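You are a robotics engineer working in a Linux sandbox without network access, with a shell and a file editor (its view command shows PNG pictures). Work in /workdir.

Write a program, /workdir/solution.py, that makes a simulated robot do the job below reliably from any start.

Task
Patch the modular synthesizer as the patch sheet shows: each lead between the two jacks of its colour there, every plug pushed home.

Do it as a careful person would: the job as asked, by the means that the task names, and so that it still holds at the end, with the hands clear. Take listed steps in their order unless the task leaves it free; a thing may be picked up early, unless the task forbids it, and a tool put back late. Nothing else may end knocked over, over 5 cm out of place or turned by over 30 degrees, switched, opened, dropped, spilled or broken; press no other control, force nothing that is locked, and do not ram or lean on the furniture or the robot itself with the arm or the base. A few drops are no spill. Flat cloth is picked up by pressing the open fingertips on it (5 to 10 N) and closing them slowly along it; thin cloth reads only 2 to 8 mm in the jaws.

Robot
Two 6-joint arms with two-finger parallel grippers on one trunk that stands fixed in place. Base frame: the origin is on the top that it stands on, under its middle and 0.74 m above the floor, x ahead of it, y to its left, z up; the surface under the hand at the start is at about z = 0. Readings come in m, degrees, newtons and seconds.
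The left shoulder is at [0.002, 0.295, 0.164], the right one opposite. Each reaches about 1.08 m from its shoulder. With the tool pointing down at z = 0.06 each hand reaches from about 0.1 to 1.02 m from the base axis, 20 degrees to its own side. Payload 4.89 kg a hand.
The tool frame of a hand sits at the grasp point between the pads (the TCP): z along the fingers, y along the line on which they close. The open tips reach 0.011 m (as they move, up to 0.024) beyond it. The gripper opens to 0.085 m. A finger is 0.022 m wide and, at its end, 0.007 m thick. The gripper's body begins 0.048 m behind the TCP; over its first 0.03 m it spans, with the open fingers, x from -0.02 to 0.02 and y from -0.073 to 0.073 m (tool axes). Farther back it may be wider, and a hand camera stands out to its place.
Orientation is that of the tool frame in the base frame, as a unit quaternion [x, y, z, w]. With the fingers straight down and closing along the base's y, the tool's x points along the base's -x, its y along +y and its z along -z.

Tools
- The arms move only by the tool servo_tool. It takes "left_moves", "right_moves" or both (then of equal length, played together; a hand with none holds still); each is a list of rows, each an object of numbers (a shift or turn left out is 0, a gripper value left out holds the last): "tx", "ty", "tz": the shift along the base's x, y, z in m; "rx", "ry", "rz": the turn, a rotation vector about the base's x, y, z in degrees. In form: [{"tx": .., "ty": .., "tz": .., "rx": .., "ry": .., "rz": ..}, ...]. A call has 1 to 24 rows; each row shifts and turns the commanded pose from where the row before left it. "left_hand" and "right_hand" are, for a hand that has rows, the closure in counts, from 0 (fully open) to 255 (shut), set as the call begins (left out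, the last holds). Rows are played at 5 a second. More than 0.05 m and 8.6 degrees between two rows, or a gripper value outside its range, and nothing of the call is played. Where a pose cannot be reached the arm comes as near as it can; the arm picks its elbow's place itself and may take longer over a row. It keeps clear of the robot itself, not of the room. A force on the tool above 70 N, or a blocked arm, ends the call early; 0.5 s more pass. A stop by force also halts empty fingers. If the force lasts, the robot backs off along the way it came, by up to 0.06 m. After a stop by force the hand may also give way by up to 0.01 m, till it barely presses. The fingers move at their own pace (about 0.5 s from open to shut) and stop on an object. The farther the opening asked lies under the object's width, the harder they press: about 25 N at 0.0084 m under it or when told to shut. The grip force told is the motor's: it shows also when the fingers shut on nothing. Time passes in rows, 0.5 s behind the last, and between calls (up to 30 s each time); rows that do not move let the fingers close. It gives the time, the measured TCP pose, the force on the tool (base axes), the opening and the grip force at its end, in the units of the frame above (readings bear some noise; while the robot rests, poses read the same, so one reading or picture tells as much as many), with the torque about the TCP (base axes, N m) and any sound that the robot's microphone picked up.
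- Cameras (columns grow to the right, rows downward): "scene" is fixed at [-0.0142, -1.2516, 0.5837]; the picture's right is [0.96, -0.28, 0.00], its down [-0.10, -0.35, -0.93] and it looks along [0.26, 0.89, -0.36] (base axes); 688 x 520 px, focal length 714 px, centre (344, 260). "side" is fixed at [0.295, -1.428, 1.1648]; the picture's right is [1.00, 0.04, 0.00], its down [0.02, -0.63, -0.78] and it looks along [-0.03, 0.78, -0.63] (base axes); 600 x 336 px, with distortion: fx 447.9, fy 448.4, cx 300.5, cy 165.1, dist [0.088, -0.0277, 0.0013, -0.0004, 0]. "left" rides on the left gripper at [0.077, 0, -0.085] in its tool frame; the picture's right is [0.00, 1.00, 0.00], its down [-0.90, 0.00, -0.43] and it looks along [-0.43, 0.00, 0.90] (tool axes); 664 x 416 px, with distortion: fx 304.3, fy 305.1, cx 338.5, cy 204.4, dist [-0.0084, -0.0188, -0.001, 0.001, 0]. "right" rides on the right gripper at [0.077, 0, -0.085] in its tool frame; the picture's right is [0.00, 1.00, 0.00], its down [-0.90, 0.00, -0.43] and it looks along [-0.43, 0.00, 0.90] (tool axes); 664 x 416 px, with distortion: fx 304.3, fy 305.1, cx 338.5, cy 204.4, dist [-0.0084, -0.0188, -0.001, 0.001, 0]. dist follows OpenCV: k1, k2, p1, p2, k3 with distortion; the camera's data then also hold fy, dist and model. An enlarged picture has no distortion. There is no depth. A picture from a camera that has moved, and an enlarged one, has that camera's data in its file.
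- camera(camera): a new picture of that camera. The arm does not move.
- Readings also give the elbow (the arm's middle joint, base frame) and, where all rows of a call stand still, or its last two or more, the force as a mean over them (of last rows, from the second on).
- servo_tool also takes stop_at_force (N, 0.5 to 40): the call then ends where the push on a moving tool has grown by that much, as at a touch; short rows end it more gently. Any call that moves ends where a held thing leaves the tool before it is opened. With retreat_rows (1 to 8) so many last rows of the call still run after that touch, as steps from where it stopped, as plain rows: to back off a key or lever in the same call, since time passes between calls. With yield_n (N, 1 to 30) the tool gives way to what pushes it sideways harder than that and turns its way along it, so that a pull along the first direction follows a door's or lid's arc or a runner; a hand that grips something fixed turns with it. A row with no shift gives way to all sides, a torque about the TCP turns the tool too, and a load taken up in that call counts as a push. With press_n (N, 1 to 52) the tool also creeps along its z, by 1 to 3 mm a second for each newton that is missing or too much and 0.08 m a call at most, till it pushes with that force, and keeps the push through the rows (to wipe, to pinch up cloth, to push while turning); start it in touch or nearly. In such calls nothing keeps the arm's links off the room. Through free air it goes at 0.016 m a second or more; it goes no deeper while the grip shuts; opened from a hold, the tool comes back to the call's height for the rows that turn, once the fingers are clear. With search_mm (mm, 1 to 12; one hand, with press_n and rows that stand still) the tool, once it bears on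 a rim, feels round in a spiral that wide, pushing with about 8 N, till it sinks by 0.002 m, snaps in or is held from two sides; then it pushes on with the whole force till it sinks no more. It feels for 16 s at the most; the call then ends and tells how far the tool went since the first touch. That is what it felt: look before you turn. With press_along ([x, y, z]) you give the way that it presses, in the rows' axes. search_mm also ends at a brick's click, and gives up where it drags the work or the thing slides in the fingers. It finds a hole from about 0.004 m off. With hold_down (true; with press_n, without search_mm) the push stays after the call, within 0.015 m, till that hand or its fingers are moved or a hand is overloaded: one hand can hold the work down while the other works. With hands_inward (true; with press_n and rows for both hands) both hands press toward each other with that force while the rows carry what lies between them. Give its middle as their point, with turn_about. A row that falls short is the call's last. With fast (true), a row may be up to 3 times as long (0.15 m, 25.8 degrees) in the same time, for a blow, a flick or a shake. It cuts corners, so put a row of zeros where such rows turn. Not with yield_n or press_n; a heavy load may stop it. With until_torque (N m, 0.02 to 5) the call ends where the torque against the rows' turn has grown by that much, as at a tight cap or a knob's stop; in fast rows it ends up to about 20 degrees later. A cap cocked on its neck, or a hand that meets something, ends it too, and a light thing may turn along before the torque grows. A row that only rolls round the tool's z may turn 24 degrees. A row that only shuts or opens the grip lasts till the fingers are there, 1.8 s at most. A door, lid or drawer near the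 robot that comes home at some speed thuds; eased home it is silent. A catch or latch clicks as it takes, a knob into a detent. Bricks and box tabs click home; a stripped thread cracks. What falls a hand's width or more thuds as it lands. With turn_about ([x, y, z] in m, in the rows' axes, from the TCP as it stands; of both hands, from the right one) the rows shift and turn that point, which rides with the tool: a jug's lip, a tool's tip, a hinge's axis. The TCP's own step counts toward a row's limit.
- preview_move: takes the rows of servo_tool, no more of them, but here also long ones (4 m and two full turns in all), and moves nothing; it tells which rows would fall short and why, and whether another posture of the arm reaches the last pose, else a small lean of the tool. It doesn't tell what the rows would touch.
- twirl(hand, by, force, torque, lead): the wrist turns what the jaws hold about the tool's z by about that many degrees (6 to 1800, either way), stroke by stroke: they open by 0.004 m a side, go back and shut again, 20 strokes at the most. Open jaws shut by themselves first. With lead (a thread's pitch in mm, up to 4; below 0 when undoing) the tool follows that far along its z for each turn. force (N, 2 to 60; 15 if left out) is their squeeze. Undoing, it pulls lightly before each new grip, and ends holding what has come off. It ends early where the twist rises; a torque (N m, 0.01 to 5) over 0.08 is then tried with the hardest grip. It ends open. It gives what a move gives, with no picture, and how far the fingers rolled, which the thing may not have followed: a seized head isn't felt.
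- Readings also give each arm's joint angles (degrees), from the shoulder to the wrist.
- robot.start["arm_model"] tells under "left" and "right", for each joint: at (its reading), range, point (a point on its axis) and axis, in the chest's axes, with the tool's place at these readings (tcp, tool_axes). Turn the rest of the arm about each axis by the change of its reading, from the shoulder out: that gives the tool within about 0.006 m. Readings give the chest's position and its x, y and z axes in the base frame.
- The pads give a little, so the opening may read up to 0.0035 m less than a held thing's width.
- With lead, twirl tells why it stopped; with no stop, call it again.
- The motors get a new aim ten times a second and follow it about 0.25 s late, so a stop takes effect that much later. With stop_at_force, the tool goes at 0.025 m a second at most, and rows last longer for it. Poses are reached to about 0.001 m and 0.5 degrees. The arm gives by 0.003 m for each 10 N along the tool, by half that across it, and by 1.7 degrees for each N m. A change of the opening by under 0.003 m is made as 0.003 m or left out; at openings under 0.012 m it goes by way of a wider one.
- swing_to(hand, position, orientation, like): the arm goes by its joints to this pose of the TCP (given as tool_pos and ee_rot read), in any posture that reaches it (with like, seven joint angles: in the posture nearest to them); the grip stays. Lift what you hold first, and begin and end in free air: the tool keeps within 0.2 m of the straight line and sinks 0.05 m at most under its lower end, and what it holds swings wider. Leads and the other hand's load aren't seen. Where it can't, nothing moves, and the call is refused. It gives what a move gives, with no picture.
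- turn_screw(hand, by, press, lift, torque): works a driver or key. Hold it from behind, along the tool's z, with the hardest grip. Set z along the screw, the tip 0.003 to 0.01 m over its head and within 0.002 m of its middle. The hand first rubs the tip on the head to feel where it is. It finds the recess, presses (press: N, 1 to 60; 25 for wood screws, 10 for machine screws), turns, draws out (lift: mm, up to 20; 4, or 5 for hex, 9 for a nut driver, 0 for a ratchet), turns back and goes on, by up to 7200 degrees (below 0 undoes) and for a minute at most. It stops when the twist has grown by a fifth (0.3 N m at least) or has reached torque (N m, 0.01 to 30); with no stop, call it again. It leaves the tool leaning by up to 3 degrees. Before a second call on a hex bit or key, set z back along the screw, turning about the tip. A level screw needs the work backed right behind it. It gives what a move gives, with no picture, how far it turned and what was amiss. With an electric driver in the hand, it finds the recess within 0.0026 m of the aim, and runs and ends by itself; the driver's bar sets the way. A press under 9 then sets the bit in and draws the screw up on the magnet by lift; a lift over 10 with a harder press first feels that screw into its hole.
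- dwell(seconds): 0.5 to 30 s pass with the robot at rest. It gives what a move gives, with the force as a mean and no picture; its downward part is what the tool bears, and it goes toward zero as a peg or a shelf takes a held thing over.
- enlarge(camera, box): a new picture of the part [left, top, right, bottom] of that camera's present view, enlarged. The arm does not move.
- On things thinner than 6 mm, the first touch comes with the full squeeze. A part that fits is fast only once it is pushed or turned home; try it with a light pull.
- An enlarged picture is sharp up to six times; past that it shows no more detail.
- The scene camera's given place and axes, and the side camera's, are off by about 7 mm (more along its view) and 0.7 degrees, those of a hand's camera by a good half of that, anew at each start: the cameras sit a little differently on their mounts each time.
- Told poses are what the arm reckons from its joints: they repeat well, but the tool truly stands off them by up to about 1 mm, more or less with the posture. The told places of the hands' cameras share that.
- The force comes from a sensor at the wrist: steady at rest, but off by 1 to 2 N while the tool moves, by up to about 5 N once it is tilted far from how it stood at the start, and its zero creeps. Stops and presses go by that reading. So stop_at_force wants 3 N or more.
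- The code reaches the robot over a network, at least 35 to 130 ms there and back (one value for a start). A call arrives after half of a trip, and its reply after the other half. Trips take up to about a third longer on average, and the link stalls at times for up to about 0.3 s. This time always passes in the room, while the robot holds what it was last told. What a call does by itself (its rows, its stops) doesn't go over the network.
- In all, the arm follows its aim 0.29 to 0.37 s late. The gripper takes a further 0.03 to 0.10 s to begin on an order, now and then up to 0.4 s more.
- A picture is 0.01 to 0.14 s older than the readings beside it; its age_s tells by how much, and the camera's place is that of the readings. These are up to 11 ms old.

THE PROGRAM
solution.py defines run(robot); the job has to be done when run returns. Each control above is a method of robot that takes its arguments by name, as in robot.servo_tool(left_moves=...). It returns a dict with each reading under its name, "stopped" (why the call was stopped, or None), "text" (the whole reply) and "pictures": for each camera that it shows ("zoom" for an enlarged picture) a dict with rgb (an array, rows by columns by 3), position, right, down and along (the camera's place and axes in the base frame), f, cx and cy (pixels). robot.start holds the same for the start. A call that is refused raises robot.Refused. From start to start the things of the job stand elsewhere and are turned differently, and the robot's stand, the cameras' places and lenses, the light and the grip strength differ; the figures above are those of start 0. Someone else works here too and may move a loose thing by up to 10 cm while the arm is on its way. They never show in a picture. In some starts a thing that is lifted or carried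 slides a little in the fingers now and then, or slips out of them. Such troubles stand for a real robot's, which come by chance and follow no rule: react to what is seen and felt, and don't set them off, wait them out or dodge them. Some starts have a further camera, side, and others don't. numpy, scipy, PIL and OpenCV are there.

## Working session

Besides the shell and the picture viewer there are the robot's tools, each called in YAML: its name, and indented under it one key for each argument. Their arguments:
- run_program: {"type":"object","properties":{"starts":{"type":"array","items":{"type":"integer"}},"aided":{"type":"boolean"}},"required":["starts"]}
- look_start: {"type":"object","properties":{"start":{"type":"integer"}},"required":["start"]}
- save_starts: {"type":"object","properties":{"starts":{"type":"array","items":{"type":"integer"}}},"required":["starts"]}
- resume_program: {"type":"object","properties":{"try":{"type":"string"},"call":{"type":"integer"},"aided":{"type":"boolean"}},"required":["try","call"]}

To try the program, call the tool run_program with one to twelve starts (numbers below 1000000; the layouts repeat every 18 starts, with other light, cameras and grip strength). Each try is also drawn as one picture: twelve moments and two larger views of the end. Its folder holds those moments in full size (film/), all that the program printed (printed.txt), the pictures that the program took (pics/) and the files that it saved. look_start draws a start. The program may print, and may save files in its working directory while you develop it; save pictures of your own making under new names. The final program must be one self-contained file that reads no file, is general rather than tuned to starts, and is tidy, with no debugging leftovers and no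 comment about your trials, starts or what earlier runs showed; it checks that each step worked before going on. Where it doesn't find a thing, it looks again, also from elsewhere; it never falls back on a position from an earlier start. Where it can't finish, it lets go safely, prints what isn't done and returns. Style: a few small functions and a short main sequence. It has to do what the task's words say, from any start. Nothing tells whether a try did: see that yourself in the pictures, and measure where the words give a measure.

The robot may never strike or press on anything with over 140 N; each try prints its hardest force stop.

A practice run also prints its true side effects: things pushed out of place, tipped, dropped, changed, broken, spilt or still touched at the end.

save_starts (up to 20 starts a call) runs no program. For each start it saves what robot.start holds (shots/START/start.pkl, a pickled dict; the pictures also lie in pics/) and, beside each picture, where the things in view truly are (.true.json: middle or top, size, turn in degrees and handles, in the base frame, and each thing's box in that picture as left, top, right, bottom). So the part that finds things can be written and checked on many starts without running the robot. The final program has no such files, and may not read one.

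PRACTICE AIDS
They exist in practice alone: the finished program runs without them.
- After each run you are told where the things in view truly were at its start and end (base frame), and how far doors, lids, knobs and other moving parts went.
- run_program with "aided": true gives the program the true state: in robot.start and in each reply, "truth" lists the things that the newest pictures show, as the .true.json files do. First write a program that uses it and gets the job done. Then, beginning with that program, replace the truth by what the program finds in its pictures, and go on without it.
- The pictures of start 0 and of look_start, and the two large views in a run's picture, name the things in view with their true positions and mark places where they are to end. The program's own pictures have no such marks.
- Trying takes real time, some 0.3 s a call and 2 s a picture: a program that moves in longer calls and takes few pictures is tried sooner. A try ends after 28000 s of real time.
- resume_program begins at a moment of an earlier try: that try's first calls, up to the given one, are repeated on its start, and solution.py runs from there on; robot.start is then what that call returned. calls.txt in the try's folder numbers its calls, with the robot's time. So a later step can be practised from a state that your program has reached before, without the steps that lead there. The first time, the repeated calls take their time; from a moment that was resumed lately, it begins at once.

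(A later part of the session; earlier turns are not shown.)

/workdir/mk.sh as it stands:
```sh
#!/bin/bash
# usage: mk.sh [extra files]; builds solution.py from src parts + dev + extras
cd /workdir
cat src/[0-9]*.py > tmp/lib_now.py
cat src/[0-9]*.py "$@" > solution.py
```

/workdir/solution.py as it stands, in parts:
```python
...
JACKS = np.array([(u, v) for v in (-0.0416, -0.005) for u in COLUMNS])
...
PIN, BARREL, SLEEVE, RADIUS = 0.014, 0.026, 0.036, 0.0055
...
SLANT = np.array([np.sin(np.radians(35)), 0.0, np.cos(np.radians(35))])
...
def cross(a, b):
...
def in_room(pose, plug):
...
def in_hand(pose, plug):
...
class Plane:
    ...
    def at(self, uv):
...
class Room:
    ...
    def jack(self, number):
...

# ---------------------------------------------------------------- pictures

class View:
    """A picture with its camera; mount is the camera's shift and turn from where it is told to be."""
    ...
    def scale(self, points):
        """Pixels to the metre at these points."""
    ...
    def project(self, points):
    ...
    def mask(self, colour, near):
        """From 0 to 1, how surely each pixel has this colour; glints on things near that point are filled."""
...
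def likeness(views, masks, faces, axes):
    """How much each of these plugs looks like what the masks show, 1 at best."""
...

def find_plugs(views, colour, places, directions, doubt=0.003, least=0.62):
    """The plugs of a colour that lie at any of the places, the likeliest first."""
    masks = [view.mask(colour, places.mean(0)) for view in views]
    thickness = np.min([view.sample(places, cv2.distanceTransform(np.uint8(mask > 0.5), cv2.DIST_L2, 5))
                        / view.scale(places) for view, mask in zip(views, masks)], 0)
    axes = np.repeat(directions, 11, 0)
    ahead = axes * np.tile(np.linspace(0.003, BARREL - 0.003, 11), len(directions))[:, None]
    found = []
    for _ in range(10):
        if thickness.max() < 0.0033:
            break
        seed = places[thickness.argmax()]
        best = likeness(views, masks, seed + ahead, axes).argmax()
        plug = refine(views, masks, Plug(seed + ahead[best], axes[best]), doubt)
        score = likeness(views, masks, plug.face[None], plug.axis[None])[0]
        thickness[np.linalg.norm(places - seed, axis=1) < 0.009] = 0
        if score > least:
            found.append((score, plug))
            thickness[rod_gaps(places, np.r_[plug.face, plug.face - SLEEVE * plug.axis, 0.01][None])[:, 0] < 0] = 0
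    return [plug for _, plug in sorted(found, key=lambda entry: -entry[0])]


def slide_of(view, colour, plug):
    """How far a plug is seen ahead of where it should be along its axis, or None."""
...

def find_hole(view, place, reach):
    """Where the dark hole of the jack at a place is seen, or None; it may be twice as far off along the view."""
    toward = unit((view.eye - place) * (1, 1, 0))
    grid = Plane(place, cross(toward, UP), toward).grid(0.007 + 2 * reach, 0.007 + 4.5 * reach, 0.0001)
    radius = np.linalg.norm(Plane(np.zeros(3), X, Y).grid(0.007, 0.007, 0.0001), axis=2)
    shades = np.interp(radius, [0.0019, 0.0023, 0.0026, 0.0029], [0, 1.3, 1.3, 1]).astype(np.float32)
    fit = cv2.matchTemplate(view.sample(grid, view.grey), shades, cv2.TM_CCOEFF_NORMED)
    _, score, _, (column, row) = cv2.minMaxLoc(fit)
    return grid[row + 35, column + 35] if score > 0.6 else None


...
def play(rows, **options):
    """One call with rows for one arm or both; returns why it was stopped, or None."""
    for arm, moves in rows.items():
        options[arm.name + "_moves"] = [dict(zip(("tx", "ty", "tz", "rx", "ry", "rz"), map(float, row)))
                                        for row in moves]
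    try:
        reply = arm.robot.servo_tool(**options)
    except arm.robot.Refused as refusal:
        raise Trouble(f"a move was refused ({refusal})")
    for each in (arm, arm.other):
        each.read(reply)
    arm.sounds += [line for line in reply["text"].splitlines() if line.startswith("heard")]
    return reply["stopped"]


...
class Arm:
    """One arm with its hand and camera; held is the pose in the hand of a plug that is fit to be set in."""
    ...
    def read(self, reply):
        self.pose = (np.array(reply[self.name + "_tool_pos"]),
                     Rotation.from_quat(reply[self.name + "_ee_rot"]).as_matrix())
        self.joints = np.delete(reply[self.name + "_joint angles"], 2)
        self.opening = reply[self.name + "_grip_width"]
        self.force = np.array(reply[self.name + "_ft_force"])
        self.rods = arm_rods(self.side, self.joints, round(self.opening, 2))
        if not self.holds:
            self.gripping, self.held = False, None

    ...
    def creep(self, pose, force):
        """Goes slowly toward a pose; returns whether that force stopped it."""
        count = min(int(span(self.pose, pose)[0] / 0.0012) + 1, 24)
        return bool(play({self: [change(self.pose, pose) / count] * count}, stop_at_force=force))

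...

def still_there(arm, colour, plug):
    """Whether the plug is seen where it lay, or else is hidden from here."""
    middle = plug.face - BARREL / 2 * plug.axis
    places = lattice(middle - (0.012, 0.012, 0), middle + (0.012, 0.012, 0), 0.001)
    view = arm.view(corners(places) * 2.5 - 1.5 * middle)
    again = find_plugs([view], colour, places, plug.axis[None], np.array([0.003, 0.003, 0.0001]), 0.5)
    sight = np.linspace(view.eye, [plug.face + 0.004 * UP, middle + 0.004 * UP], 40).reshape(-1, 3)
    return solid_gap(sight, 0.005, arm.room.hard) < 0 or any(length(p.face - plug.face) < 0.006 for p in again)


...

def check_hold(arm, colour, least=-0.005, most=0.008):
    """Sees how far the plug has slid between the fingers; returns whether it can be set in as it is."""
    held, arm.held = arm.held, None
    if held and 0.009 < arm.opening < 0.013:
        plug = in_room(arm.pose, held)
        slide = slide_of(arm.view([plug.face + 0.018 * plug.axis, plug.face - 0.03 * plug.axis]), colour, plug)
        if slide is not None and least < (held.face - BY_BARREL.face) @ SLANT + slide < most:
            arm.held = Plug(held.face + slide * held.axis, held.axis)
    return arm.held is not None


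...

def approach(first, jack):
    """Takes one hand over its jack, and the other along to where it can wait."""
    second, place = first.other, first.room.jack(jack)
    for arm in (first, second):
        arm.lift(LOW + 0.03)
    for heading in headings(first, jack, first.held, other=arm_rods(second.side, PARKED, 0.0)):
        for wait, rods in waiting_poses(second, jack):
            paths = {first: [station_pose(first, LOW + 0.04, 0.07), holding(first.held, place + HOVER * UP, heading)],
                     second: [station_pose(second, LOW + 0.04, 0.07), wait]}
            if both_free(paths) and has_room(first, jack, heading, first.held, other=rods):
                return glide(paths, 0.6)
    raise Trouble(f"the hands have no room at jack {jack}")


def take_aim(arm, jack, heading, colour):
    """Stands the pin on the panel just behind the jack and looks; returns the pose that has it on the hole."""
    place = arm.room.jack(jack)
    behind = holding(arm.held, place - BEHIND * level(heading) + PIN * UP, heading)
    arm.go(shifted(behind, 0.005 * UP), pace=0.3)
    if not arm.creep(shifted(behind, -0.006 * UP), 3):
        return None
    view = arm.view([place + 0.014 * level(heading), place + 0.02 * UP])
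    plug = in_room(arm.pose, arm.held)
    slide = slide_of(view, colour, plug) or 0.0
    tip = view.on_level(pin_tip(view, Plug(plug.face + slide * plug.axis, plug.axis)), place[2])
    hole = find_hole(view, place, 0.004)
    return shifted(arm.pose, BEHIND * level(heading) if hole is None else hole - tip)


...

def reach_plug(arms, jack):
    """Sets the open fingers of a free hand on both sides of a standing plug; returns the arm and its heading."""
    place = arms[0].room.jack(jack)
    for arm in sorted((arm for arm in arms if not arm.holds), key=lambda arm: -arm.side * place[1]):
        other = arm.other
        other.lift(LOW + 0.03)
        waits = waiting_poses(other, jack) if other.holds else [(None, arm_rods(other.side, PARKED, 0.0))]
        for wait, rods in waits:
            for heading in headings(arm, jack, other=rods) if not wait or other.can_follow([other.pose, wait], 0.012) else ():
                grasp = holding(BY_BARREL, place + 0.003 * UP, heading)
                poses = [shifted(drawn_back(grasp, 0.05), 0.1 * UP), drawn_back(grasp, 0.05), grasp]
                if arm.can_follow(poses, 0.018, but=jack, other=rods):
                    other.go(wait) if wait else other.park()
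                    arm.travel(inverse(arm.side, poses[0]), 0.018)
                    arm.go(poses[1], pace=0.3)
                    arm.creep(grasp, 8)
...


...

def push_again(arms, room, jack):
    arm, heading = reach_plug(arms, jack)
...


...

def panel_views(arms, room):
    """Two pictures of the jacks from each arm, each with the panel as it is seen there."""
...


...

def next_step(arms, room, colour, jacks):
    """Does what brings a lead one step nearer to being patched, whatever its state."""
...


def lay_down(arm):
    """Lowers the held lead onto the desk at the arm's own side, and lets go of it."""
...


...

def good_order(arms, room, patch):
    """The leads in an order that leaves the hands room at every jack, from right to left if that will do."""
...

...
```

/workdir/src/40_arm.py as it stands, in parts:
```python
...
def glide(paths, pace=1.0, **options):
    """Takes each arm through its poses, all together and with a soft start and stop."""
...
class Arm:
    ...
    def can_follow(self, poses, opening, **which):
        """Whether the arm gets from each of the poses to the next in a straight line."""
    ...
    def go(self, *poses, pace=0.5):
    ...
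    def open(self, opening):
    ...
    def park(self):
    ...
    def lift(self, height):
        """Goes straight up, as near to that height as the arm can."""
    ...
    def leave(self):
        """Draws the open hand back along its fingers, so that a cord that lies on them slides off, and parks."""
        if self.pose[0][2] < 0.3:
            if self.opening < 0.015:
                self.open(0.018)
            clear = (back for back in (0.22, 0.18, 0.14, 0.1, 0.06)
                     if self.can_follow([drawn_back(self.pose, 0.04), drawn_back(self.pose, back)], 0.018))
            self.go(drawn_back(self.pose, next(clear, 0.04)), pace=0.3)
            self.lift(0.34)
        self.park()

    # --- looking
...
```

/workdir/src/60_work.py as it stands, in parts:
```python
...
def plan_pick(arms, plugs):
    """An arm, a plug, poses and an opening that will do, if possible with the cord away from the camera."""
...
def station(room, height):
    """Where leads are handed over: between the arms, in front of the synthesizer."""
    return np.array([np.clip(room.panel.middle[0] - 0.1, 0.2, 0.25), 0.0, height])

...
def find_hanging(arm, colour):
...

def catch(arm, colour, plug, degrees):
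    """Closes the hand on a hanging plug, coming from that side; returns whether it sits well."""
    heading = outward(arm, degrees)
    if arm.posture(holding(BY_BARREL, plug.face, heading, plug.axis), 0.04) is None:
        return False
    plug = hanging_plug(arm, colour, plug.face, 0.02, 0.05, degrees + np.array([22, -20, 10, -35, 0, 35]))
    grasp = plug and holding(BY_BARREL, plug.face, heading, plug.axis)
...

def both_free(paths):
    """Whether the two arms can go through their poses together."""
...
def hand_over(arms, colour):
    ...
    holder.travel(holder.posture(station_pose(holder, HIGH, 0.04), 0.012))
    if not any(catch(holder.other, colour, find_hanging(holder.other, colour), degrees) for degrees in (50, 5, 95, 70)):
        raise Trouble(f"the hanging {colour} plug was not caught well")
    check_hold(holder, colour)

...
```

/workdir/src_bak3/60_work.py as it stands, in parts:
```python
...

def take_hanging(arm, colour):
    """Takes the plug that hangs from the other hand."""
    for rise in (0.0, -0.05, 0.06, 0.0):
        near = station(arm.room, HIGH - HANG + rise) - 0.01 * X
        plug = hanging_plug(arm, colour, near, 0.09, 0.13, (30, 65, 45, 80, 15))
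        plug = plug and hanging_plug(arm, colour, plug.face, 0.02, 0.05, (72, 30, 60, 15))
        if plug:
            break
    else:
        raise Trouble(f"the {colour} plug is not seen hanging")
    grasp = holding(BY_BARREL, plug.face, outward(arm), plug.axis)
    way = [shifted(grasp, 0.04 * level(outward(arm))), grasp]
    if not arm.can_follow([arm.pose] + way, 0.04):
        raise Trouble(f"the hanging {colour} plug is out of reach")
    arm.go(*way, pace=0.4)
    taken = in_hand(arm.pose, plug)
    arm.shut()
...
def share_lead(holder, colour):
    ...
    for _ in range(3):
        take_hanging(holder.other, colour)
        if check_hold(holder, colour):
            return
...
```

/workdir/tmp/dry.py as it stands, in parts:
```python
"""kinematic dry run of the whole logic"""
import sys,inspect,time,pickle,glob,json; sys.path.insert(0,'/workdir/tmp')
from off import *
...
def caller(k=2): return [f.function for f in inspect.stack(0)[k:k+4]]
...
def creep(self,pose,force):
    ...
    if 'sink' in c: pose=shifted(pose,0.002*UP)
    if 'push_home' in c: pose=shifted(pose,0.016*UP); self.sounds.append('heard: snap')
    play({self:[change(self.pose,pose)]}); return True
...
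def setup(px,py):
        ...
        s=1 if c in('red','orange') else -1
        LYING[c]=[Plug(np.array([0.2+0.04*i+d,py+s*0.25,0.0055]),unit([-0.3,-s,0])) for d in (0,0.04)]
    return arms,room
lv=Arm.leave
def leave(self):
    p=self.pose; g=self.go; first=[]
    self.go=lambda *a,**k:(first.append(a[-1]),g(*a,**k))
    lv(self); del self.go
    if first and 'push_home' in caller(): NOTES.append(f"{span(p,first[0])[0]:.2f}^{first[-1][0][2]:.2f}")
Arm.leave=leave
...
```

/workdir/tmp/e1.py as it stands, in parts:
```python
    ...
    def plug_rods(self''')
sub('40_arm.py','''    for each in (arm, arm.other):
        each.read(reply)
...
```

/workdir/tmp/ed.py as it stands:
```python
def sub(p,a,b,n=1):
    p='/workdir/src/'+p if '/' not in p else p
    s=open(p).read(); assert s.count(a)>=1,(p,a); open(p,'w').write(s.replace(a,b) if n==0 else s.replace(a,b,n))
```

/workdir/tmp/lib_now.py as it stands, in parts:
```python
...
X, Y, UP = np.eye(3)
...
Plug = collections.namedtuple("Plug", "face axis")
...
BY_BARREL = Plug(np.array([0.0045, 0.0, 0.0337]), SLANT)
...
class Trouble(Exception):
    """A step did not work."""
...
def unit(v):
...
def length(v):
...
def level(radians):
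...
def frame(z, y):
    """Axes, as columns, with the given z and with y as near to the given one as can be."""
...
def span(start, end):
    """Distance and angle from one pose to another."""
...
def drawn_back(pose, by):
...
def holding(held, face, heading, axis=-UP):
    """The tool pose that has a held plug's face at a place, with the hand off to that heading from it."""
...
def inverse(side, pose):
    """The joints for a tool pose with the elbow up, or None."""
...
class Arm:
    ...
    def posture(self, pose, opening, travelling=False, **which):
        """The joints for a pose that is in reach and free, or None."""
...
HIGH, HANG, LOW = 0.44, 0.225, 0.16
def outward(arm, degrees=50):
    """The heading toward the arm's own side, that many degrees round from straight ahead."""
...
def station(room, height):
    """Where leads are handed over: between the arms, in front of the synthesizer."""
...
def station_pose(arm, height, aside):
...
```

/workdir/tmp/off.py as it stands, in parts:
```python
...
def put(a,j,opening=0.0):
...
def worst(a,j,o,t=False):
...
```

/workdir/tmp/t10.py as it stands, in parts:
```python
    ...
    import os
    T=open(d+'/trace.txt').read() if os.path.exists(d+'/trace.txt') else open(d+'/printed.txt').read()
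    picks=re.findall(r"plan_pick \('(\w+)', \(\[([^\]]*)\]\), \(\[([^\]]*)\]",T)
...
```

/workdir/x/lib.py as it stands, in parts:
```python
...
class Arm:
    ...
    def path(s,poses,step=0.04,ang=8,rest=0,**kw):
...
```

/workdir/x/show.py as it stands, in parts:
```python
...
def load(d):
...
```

```bash
cd /workdir; python - <<'E'
import sys; sys.path.insert(0,'/workdir/tmp')
from ed import sub
sub('40_arm.py','''        """Draws the open hand back along its fingers, so that a cord that lies on them slides off, and parks."""
        if self.pose[0][2] < 0.3:
            if self.opening < 0.015:
                self.open(0.018)
            clear = (back for back in (0.22, 0.18, 0.14, 0.1, 0.06)
                     if self.can_follow([drawn_back(self.pose, 0.04), drawn_back(self.pose, back)], 0.018))
            self.go(drawn_back(self.pose, next(clear, 0.04)), pace=0.3)
            self.lift(0.34)
        self.park()
''','''        """Draws the open hand back and rises with its fingers down, so that any cord slides off them; then parks."""
        if self.pose[0][2] < 0.28:
            if self.opening < 0.015:
                self.open(0.018)
            back, upright = drawn_back(self.pose, 0.05), frame(-UP, self.pose[1][:, 1])
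            ways = ([back, (np.r_[drawn_back(back, by)[0][:2], high], upright)]
                    for high in (0.35, 0.3) for by in (0.1, 0.05, 0.0, -0.05, -0.1))
            glide({self: next((way for way in ways if self.can_follow(way, 0.018)), [back])}, 0.4)
            self.lift(0.3)
        self.park()
''')
sub('tmp/dry.py','''    p=self.pose; g=self.go; first=[]
    self.go=lambda *a,**k:(first.append(a[-1]),g(*a,**k))
    lv(self); del self.go
    if first and 'push_home' in caller(): NOTES.append(f"{span(p,first[0])[0]:.2f}^{first[-1][0][2]:.2f}")''','''    p=self.pose; g=self.park; first=[]
    self.park=lambda:(first.append(self.pose),g())
    try: lv(self)
    finally:
        del self.park
        if first and 'push_home' in caller(): NOTES.append(f"{length((p[0]-first[0][0])[:2]):.2f}^{first[-1][0][2]:.2f}")''')
E
./mk.sh; cat > tmp/t11.py <<'E'
import sys; sys.path.insert(0,'/workdir/tmp')
from dry import *
for px,py in((0.268,-0.1),(0.268,-0.05),(0.318,-0.1),(0.268,0.05),(0.368,-0.1)):
  arms,room=setup(px,py)
  for a in arms:
    put(a.other,inverse(a.other.side,station_pose(a.other,HIGH,0.04)),0.01)
    for face,ax in ((station(room,0.222),unit([0.2,0,-1])),(station(room,0.18)+(-0.03,0.01*a.side,0),-UP)):
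        out=[]
        for deg in (5,30,50,70,95,120):
            h=outward(a,deg); w=worst(a,inverse(a.side,holding(BY_BARREL,face,h,ax)),0.04)
            w2=worst(a,inverse(a.side,holding(BY_BARREL,face+0.05*level(h),h)),0.04,True)
            w3=worst(a,inverse(a.side,holding(BY_BARREL,face+0.13*level(h),h)),0.08,True)
            f=lambda w: '-' if w is None else 'ok' if w[1]>0.008 else f'{w[0]}{w[1]}'
            out.append(f"{deg}:{f(w)}/{f(w2)}/{f(w3)}")
        print(px,py,a.name,*out)
E
python tmp/t11.py; python - <<'E'
import json,glob
for s in range(18):
    f=glob.glob(f'/workdir/shots/{s}/pics/*scene.true.json')
    T=json.load(open(f[0])); T=T if isinstance(T,list) else T.get('things',T)
    print(s,[(t['name'][:9],[round(x,2) for x in t.get('centre',t.get('top',[]))[:2]]) for t in T if 'sheet' in t['name'] or 'synth' in t['name'] or t['name'] in('red plug','orange plug')])
E
```

```text
0.268 -0.1 left 5:ballrobot-0.0091/ok/ok 30:ok/ok/ok 50:ballsolid-0.0024/ok/ok 70:ballsolid-0.0283/ballsolid0.0071/ok 95:ballsolid-0.0565/ballsolid-0.0435/ballsolid-0.029 120:ballsolid-0.0576/ballsolid-0.1056/ballsolid-0.1536
0.268 -0.1 left 5:ok/ok/ok 30:ok/ok/ok 50:ok/ok/ok 70:ballsolid-0.0143/ballsolid-0.0027/ok 95:ballsolid-0.0482/ballsolid-0.0605/- 120:ballsolid-0.0608/ballsolid-0.1187/-
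0.268 -0.1 right 5:ballrobot-0.0091/ok/ok 30:ok/ok/ok 50:ok/ok/ok 70:ok/ok/ok 95:ok/ok/ballsolid-0.029 120:ok/ok/ballsolid-0.0301
0.268 -0.1 right 5:ok/ok/ok 30:ok/ok/ok 50:ok/ok/ok 70:ok/ok/ok 95:ok/ok/- 120:ok/ok/-
0.268 -0.05 left 5:ballrobot-0.0091/ok/ok 30:ok/ok/ok 50:ok/ok/ok 70:ok/ok/ok 95:ballsolid-0.0065/ballsolid0.0065/ballsolid-0.029 120:ballsolid-0.0076/ballsolid-0.0556/ballsolid-0.1036
0.268 -0.05 left 5:ok/ok/ok 30:ok/ok/ok 50:ok/ok/ok 70:ok/ok/ok 95:ballsolid0.0018/ballsolid-0.0105/- 120:ballsolid-0.0108/ballsolid-0.0687/-
0.268 -0.05 right 5:ballrobot-0.0091/ok/ok 30:ok/ok/ok 50:ok/ok/ok 70:ok/ok/ok 95:ok/ok/ballsolid-0.029 120:ok/ok/ballsolid-0.0301
0.268 -0.05 right 5:ok/ok/ok 30:ok/ok/ok 50:ok/ok/ok 70:ok/ok/ok 95:ok/ok/- 120:ok/ok/-
0.318 -0.1 left 5:ballrobot-0.0091/ok/ok 30:ok/ok/ok 50:ballsolid0.0075/ok/ok 70:ballsolid-0.017/ok/ok 95:ballsolid-0.0446/ballsolid-0.0293/ballsolid-0.0143 120:ballsolid-0.0496/ballsolid-0.0916/ballsolid-0.125
0.318 -0.1 left 5:ok/ok/ok 30:ok/ok/ok 50:ok/ok/ok 70:ballsolid-0.0032/ok/ok 95:ballsolid-0.0358/ballsolid-0.0438/- 120:ballsolid-0.0517/ballsolid-0.1059/-
0.318 -0.1 right 5:ballrobot-0.0091/ok/ok 30:ok/ok/ok 50:ok/ok/ok 70:ok/ok/ok 95:ok/ok/ballsolid-0.0143 120:ok/ok/ballsolid-0.0405
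0.318 -0.1 right 5:ok/ok/ok 30:ok/ok/ok 50:ok/ok/ok 70:ok/ok/ok 95:ok/ok/- 120:ok/ok/-
0.268 0.05 left 5:ballrobot-0.0091/ok/ok 30:ok/ok/ok 50:ok/ok/ok 70:ok/ok/ok 95:ok/ok/ballsolid-0.029 120:ok/ok/ballsolid-0.0301
0.268 0.05 left 5:ok/ok/ok 30:ok/ok/ok 50:ok/ok/ok 70:ok/ok/ok 95:ok/ok/- 120:ok/ok/-
0.268 0.05 right 5:ballrobot-0.0091/ok/ok 30:ok/ok/ok 50:ok/ok/ok 70:ok/ok/ok 95:ok/ok/ballsolid-0.029 120:ok/ok/ballsolid-0.0301
0.268 0.05 right 5:ok/ok/ok 30:ok/ok/ok 50:ok/ok/ok 70:ok/ok/ok 95:ok/ok/- 120:ok/ok/-
0.368 -0.1 left 5:ballrobot-0.0091/ok/ok 30:ok/ok/ok 50:ok/ok/ok 70:ballsolid0.002/ok/ok 95:ballsolid-0.0234/ballsolid-0.0069/ok 120:ballsolid-0.033/ballsolid-0.0658/ballsolid-0.078
0.368 -0.1 left 5:ok/ok/ok 30:ok/ok/ok 50:ok/ok/ok 70:ok/ok/ok 95:ballsolid-0.0144/ballsolid-0.0176/ballsolid-0.0209 120:ballsolid-0.0336/ballsolid-0.0801/-
0.368 -0.1 right 5:ballrobot-0.0091/ok/ok 30:ok/ok/ok 50:ok/ok/ok 70:ok/ok/ok 95:ok/ok/ok 120:ok/ok/ballsolid-0.043
0.368 -0.1 right 5:ok/ok/ok 30:ok/ok/ok 50:ok/ok/ok 70:ok/ok/ok 95:ok/ok/ballsolid-0.0209 120:ok/ok/-
0 [('orange pl', [0.38, 0.16]), ('patch she', [0.59, 0.02])]
1 [('red plug', [0.21, 0.09]), ('red plug', [0.25, 0.09]), ('orange pl', [0.41, 0.15]), ('orange pl', [0.44, 0.17])]
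2 [('red plug', [0.15, 0.14]), ('red plug', [0.19, 0.13]), ('orange pl', [0.34, 0.26]), ('orange pl', [0.38, 0.27])]
3 [('red plug', [0.11, 0.17]), ('red plug', [0.14, 0.15]), ('orange pl', [0.23, 0.24]), ('orange pl', [0.27, 0.24])]
4 [('red plug', [0.27, 0.29]), ('red plug', [0.31, 0.28]), ('orange pl', [0.43, 0.25]), ('orange pl', [0.47, 0.26])]
5 [('red plug', [0.18, 0.19]), ('red plug', [0.22, 0.18]), ('orange pl', [0.36, 0.22]), ('orange pl', [0.4, 0.21])]
6 [('red plug', [0.13, 0.18]), ('red plug', [0.17, 0.18]), ('orange pl', [0.42, 0.3]), ('orange pl', [0.45, 0.32])]
7 [('red plug', [0.15, 0.13]), ('red plug', [0.19, 0.15]), ('orange pl', [0.4, 0.21]), ('orange pl', [0.44, 0.21])]
8 [('red plug', [0.21, 0.07]), ('red plug', [0.25, 0.07]), ('orange pl', [0.42, 0.12])]
9 [('red plug', [0.2, 0.13]), ('red plug', [0.23, 0.15]), ('orange pl', [0.38, 0.21])]
10 [('red plug', [0.18, 0.18]), ('red plug', [0.22, 0.2]), ('orange pl', [0.3, 0.26]), ('orange pl', [0.34, 0.25])]
11 [('red plug', [0.22, 0.24]), ('red plug', [0.26, 0.25]), ('orange pl', [0.37, 0.29])]
12 [('red plug', [0.17, 0.03]), ('red plug', [0.21, 0.04]), ('orange pl', [0.38, 0.17]), ('orange pl', [0.42, 0.17])]
13 [('red plug', [0.19, 0.22]), ('red plug', [0.23, 0.22])]
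14 [('red plug', [0.13, 0.13]), ('red plug', [0.17, 0.14]), ('orange pl', [0.18, 0.25])]
15 [('red plug', [0.18, 0.15]), ('red plug', [0.21, 0.16])]
16 [('red plug', [0.27, 0.23]), ('red plug', [0.3, 0.24]), ('orange pl', [0.4, 0.21]), ('orange pl', [0.43, 0.23])]
17 [('red plug', [0.21, 0.12]), ('red plug', [0.24, 0.1]), ('orange pl', [0.39, 0.21]), ('orange pl', [0.42, 0.19])]
```

```bash
cd /workdir; python - <<'E'
import sys; sys.path.insert(0,'/workdir/tmp')
from ed import sub
sub('60_work.py','''    return np.array([np.clip(room.panel.middle[0] - 0.1, 0.2, 0.25), 0.0, height])''','''    x, y, _ = room.panel.middle
    return np.array([np.clip(x - 0.1, 0.2, 0.25), 0.3 * y, height])''')
sub('60_work.py','''def catch(arm, colour, plug, degrees):
    """Closes the hand on a hanging plug, coming from that side; returns whether it sits well."""
    heading = outward(arm, degrees)
    if arm.posture(holding(BY_BARREL, plug.face, heading, plug.axis), 0.04) is None:
        return False
    plug =''','''def catch(arm, colour, plug, degrees):
    """Closes the hand on a hanging plug, coming from that side; returns whether it sits well."""
    heading = outward(arm, degrees)
    plug =''')
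sub('60_work.py','''def both_free(paths):''','''def take_hanging(arm, colour):
    """Takes the hanging plug; where the bend of its cord is in the hand's way, from another side."""
    sides = [50, 30, 95, 10, 70, 120]
    for _ in range(3):
        plug = find_hanging(arm, colour)
        sides = [degrees for degrees in sides
                 if arm.posture(holding(BY_BARREL, plug.face, outward(arm, degrees), plug.axis), 0.05) is not None]
        if not sides:
            break
        if catch(arm, colour, plug, sides[0]):
            return
        sides.sort(key=lambda degrees, tried=sides[0]: (degrees == tried, abs(degrees - tried) < 35))
    raise Trouble(f"the hanging {colour} plug was not caught well")


def both_free(paths):''')
sub('60_work.py','''    if not any(catch(holder.other, colour, find_hanging(holder.other, colour), degrees) for degrees in (50, 5, 95, 70)):
        raise Trouble(f"the hanging {colour} plug was not caught well")
''','''    take_hanging(holder.other, colour)
''')
sub('tmp/dry.py','np.array([0.2+0.04*i+d,py+s*0.25,0.0055])','np.array([0.24+0.04*i+d,py+s*0.23,0.0055])')
E
./mk.sh; cat > tmp/t12.py <<'E'
import sys; sys.path.insert(0,'/workdir/tmp')
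from dry import *
arms,room=setup(0.318,0.05)
ys=np.arange(0.5,-0.51,-0.05)
print('    ',*[f"{round(y*100):3d}" for y in ys])
for x in np.arange(0.55,0.04,-0.05):
    row=[]
    for y in ys:
        if abs(x-0.318)<0.08 and abs(y-0.05)<0.17: row.append('  #'); continue
        n=sum(plan_pick(arms,[Plug(np.array([x,y,0.0055])+0.013*level(h),level(h))]) is not None for h in np.radians([0,90,180,270]))
        row.append(f"{n:3d}")
    print(f"{x:.2f}",*row,flush=True)
E
(python tmp/t12.py > tmp/t12.out &) ; timeout 500 python tmp/dry.py | uniq -c; cat tmp/t12.out
```

```text
      1 0.268 -0.1 ['orange', 'purple', 'green', 'blue', 'yellow', 'red'] 0
      1    6@135 0.09^0.35 19@75 0.09^0.35 7@60 0.09^0.35 15@135 0.09^0.35 4@135 0.09^0.35 18@75 0.09^0.35 2@135 0.00^0.35 14@90 0.09^0.35 1@90 0.03^0.30 16@90 0.09^0.35 0@75 0.03^0.30 12@135 0.09^0.35
      1    home 12 views 4 T 955 cpu 16
      1    unreachable []
      1 0.268 -0.05 ['orange', 'purple', 'green', 'blue', 'yellow', 'red'] 0
      1    6@135 0.09^0.35 19@75 0.09^0.35 7@75 0.09^0.35 15@135 0.09^0.35 4@135 0.09^0.35 18@90 0.09^0.35 2@135 0.03^0.35 14@105 0.09^0.35 1@150 0.03^0.35 16@90 0.09^0.35 0@75 0.09^0.35 12@135 0.09^0.35
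      1    home 12 views 4 T 961 cpu 16
      1    unreachable [(0, 'the left arm finds no ')]
      1 0.268 0.05 ['orange', 'purple', 'green', 'blue', 'yellow', 'red'] 0
      1    6@135 0.09^0.35 19@90 0.09^0.35 7@135 0.09^0.35 15@135 0.09^0.35 4@150 0.09^0.35 18@105 0.09^0.35 2@75 0.09^0.35 14@105 0.09^0.35 1@75 0.09^0.35 16@135 0.09^0.35 0@60 0.09^0.35 12@135 0.09^0.35
      1    home 12 views 4 T 987 cpu 12
      1    unreachable []
      1 0.318 -0.1 ['orange', 'purple', 'green', 'blue', 'yellow', 'red'] 0
      1    6@135 0.09^0.35 19@90 0.09^0.35 7@90 0.09^0.35 15@135 0.09^0.35 4@135 0.09^0.35 18@90 0.09^0.35 2@135 0.06^0.35 14@105 0.09^0.35 1@135 0.00^0.35 16@90 0.09^0.35 0@105 0.03^0.35 12@135 0.09^0.35
      1    home 12 views 4 T 963 cpu 13
      1    unreachable [(0, 'the left arm finds no ')]
      1 0.318 -0.05 ['orange', 'purple', 'green', 'blue', 'yellow', 'red'] 0
      1    6@135 0.09^0.35 19@90 0.09^0.35 7@180 0.09^0.35 15@135 0.09^0.35 4@135 0.09^0.35 18@90 0.09^0.35 2@135 0.09^0.35 14@105 0.09^0.35 1@135 0.06^0.35 16@150 0.09^0.35 0@150 0.03^0.35 12@135 0.09^0.35
      1    home 12 views 4 T 979 cpu 7
      1    unreachable []
      1 0.318 0.05 ['orange', 'purple', 'green', 'blue', 'yellow', 'red'] 0
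      1    6@135 0.09^0.35 19@135 0.09^0.35 7@135 0.09^0.35 15@135 0.09^0.35 4@135 0.09^0.35 18@105 0.09^0.35 2@180 0.09^0.35 14@105 0.09^0.35 1@180 0.09^0.35 16@135 0.09^0.35 0@90 0.09^0.35 12@135 0.09^0.35
      1    home 12 views 4 T 1002 cpu 7
      1    unreachable []
      1 0.368 -0.1 ['orange', 'purple', 'green', 'blue', 'yellow', 'red'] 0
      1    6@135 0.09^0.35 19@105 0.09^0.35 7@90 0.09^0.35 15@135 0.09^0.35 4@135 0.09^0.35 18@105 0.09^0.35 2@135 0.09^0.35 14@105 0.09^0.35 1@135 0.06^0.35 16@165 0.09^0.35 0@135 0.03^0.35 12@135 0.09^0.35
      1    home 12 views 4 T 972 cpu 7
      1    unreachable []
      1 0.368 -0.05 ['orange', 'purple', 'green', 'blue', 'yellow', 'red'] 0
      1    6@135 0.09^0.35 19@105 0.09^0.35 7@165 0.09^0.35 15@135 0.09^0.35 4@135 0.09^0.35 18@105 0.09^0.35 2@135 0.09^0.35 14@105 0.09^0.35 1@135 0.09^0.35 16@135 0.09^0.35 0@135 0.09^0.35 12@135 0.09^0.35
      1    home 12 views 4 T 975 cpu 7
      1    unreachable []
      1 0.368 0.05 ['orange', 'purple', 'green', 'blue', 'yellow', 'red'] 0
      1    6@135 0.09^0.35 19@135 0.09^0.35 7@135 0.09^0.35 15@135 0.09^0.35 4@135 0.09^0.35 18@105 0.09^0.35 2@165 0.09^0.35 14@105 0.09^0.35 1@105 0.09^0.35 16@135 0.09^0.35 0@105 0.09^0.35 12@135 0.09^0.35
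      1    home 12 views 4 T 983 cpu 9
      1    unreachable []
      50  45  40  35  30  25  20  15  10   5   0  -5 -10 -15 -20 -25 -30 -35 -40 -45 -50
0.55   4   4   4   2   0   0   0   0   0   0   0   0   0   2   4   4   4   4   2   2   0
0.50   4   4   4   2   0   0   0   0   0   0   0   0   0   2   4   4   4   4   2   2   0
0.45   4   4   4   2   0   0   0   0   0   0   0   0   0   2   4   4   4   4   2   2   0
0.40   4   4   4   4   2   0   0   0   1   1   1   0   0   3   4   4   4   4   2   2   0
0.35   4   4   4   4   4   2   #   #   #   #   #   #   #   2   4   4   4   4   2   2   2
0.30   4   4   4   4   4   2   #   #   #   #   #   #   #   2   4   4   4   4   2   0   0
0.25   4   2   4   4   4   2   #   #   #   #   #   #   #   2   4   4   4   4   4   1   0
0.20   2   2   2   2   4   4   3   4   4   4   4   4   3   4   4   4   4   2   0   0   0
0.15   0   0   0   0   2   4   4   4   4   4   4   4   4   4   4   4   2   0   0   0   0
0.10   0   0   0   0   2   2   4   4   4   2   2   2   4   4   4   2   2   0   0   0   0
0.05   0   0   0   0   0   2   3   4   3   0   0   0   3   4   3   2   0   0   0   0   0
```

```bash
cd /workdir; df -h . | tail -1; du -sh runs/020_start9 runs/020_start9/pics; cat > src/dev.py <<'E'


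# ================= dev only
import pickle, time, inspect
np.set_printoptions(precision=4, suppress=True, linewidth=200)
LOG = []
STATE = {}
LAST = {}
ALWAYS = True
class Spy:
    def __init__(self, robot):
        self._r = robot; self.n = 0; self.Refused = robot.Refused; self.start = robot.start; LAST['robot'] = self
    def __getattr__(self, name):
        f = getattr(self._r, name)
        def call(**kw):
            self.n += 1
            r = f(**kw)
            LAST['truth'] = r.get('truth'); LAST['n'] = self.n; LAST['t'] = r.get('time_s', LAST.get('t'))
            extra = [l for l in r['text'].splitlines() if l.startswith('heard') or 'went since' in l]
            where = '/'.join([f.function for f in inspect.stack(0)[2:9] if f.function not in ('wrapped', 'glide', 'go', 'creep', '<lambda>')][:3])
            if r.get('stopped') and 'stop_at_force' not in kw or extra and extra != ['heard: snap']: say('  EVENT', where, (r.get('stopped') or '')[:150], extra)
            elif extra: say('  snap', where)
            elif name == 'servo_tool' and 'stop_at_force' not in kw and max(length(r[s + '_ft_force']) for s in ('left', 'right')) > 7 and 'push_home' not in where: say('  force', where, r['left_ft_force'], r['right_ft_force'])
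            return r
        return call
TRACE = open('trace.txt', 'w')
def say(*a):
    line = ' '.join([f"[{LAST.get('n')} t{LAST.get('t')} p{len(LOG)}]", *map(str, a)]).replace('np.float64', '').replace('np.int64', '').replace('array', '')
    TRACE.write(line + '\n'); TRACE.flush()
def snap(tag, cams=('scene',), half=0.25):
    robot, room = LAST['robot'], LAST.get('room')
    if room is None or room.panel is None: return
    for cam in cams:
        if cam not in robot.start['pictures']: continue
        v = View(robot.start['pictures'][cam], np.zeros(6), np.zeros(2)); c = room.panel.at((0.0, -0.05)) + 0.14 * UP
        px = v.project(c); r = half * v.scale(c); h, w = v.rgb.shape[:2]
        box = [int(x) for x in (max(px[0] - r * 1.3, 0), max(px[1] - r, 0), min(px[0] + r * 1.3, w), min(px[1] + r, h))]
        z = robot.enlarge(camera=cam, box=box)['pictures']['zoom']
        LOG.append(dict(tag=tag, cam=cam, pic={k: x for k, x in z.items() if k != 'rgb'}, png=cv2.imencode('.jpg', cv2.resize(z['rgb'], (664, 416)))[1], truth=LAST.get('truth')))
def _wrap():
    plain = Arm.view
    def view(self, around=None):
        v = plain(self, around); LAST['room'] = self.room
        tag = '/'.join([f.function for f in inspect.stack(0)[1:6] if f.function not in ('look', 'wrapped', '<lambda>', '<genexpr>')][:2])
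        ok, jpg = cv2.imencode('.jpg', v.rgb, [cv2.IMWRITE_JPEG_QUALITY, 97, cv2.IMWRITE_JPEG_SAMPLING_FACTOR, cv2.IMWRITE_JPEG_SAMPLING_FACTOR_444])
        LOG.append(dict(tag=tag, cam=self.name, pic={k: x for k, x in v.picture.items() if k != 'rgb'}, png=jpg, mount=self.mount.copy(), white=self.white.copy(),
                        tool=self.pose, opening=self.opening, held=self.held and tuple(self.held), plugged=dict(self.room.plugged), truth=LAST.get('truth'), n=LAST.get('n'), t=LAST.get('t')))
        v.index = len(LOG) - 1
        return v
    Arm.view = view
    fp = find_plugs
    def find(views, colour, places, directions, *a, **k):
        r = fp(views, colour, places, directions, *a, **k)
        masks = [v.mask(colour, places.mean(0)) for v in views]
        sc = [float(likeness(views, masks, p.face[None], p.axis[None])[0]) for p in r]
        STATE.setdefault('finds', []).append(dict(views=[v.index for v in views], colour=colour, low=places.min(0), high=places.max(0), places=places if len(places) < 2000 else None, directions=directions, a=a, k=k, plugs=[tuple(p) for p in r], caller=inspect.stack(0)[1].function))
        out = []
        for p, s in zip(r, sc):
            tr = [t['centre'] for t in (LOG[views[-1].index]['truth'] or []) if t['name'] == colour + ' plug']
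            c = p.face - 0.0105 * p.axis
            err = min((np.array(t) - c for t in tr), key=length) * 1000 if tr else None
            out.append(f"{s:.2f} {p.face} {np.round(p.axis, 2)}" + (f" err {np.round(err, 1)}" if tr else ''))
        say(' find', inspect.stack(0)[1].function, colour, out)
        return r
    globals()['find_plugs'] = find
    def trace(name, after=None):
        f = globals().get(name)
        if f is None: return
        def wrapped(*a, **k):
            try:
                r = f(*a, **k)
            except Trouble as e:
                if not hasattr(e, 'told'):
                    e.told = True; say(name, 'TROUBLE', e); snap('trouble', ('scene', 'side'))
                raise
            if after is not False: say(name, *(after(r, *a) if after else ()))
            return r
        globals()[name] = wrapped
    def hold(r, arm, c, *a):
        h = arm.held
        tr = [np.array(t['centre']) for t in (LOG[-1]['truth'] or []) if t['name'] == c + ' plug']
        tr = [np.round((in_hand(arm.pose, Plug(t, UP)).face - (h or BY_BARREL).face + 0.0105 * SLANT) @ frame(SLANT, Y) * 1000, 1) for t in tr if length(t - arm.pose[0]) < 0.06]
        return arm.name, r, round(arm.opening, 4), h and (np.round((h.face - BY_BARREL.face) @ SLANT * 1000, 1)), 'true-held(n,y,a)', tr
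    trace('check_hold', hold)
    trace('plan_pick', lambda r, arms, plugs: (r and (r[0].name, r[1].face, np.round(r[2][-1][1].T @ r[1].axis, 2), r[3], 'chir', np.sign(r[0].side * sum(cross(r[1].axis, p.face - r[1].face)[2] for p in plugs))),))
    for name in ('pick_up', 'approach', 'pass_on', 'unplug', 'push_again', 'lay_down', 'plug_in'): trace(name)
    trace('attempt', False); trace('next_step', False); trace('still_there', lambda r, *a: (r,))
    trace('catch', lambda r, arm, c, p, d: (arm.name, c, d, 'ok' if r else 'MISS'))
    trace('feel_in', lambda r, arm, aim, h: (arm.name, round(np.degrees(h) * arm.side), 'ok' if r else 'MISS'))
    trace('find_hole', False)
    trace('pin_tip', lambda r, v, p: (np.round((r - p.face - PIN * p.axis) * 1000, 1),))
    fh = find_hole
    def hole(v, p, reach):
        r = fh(v, p, reach)
        if reach > 0.003: say('find_hole', 'MISS' if r is None else np.round((r - p) * 1000, 1))
        return r
    globals()['find_hole'] = hole
    trace('take_aim', lambda r, arm, jack, h, c: (jack, 'MISS' if r is None else np.round(np.array([level(h), level(h + np.pi / 2), UP]) @ (in_room(r, arm.held).face - arm.room.jack(jack) - PIN * UP) * 1000, 1),))
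    trace('sink', lambda r, *a: (round(r * 1000, 1),))
    trace('push_home', lambda r, arm, jack, *a: (jack, 'ok' if jack in arm.room.home else 'MISS'))
    trace('survey', lambda r, arms, room: (r, room.panel.middle, room.sheet.middle)); trace('good_order', lambda r, *a: (r,))
    pv = panel_views
    def views(arms, room):
        LAST['views'] = list(pv(arms, room)); return LAST['views']
    globals()['panel_views'] = views
    ex = examine
    def exam(arms, room):
        before, home = dict(room.plugged), set(room.home)
        ex(arms, room)
        f = lambda s: '-' if s is None else f"{-s * 1000:.1f}"
        say('examine', 'same' if (before, home) == (room.plugged, room.home) else f'CHANGED {set(before) - set(room.plugged)} {home ^ room.home}',
            *[f"{j}:" + ','.join(f(slide_of(v, c, Plug(s.at(JACKS[j]), -UP))) + ('o' if fh(v, s.at(JACKS[j]), 0.0015) is not None else '') for v, s in LAST['views']) for j, c in before.items()])
    globals()['examine'] = exam
    cr = Arm.creep
    def creep(self, pose, force):
        r = cr(self, pose, force)
        if inspect.stack(0)[1].function in ('push_home', 'pick_up', 'unplug', 'reach_plug'): say(' creep', self.name, r, 'rest mm', np.round((self.pose[0] - pose[0]) * 1000, 1), 'F', self.force, 'w', self.opening)
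        return r
    Arm.creep = creep
    main = run
    def whole(robot):
        t = time.process_time()
        try: main(Spy(robot))
        finally: dump(LAST.get('room')); print('cpu', round(time.process_time() - t))
    globals()['run'] = whole
_wrap()
def plane_dict(p):
    return None if p is None else (p.middle, p.right, p.up)
def dump(room=None):
    if room is not None: STATE.update(panel=plane_dict(room.panel), sheet=plane_dict(room.sheet))
    pickle.dump(dict(log=LOG, **STATE), open('log.pkl', 'wb'))
E
./mk.sh src/dev.py; cd tmp; python -c "
import sys; sys.path.insert(0,'/workdir'); import solution"; python -m pyflakes ../solution.py 2>&1 | head
```

```text
/dev/vda        252G  2.4G   79G   3% /
64M	runs/020_start9
python3.13: No module named pyflakes
```

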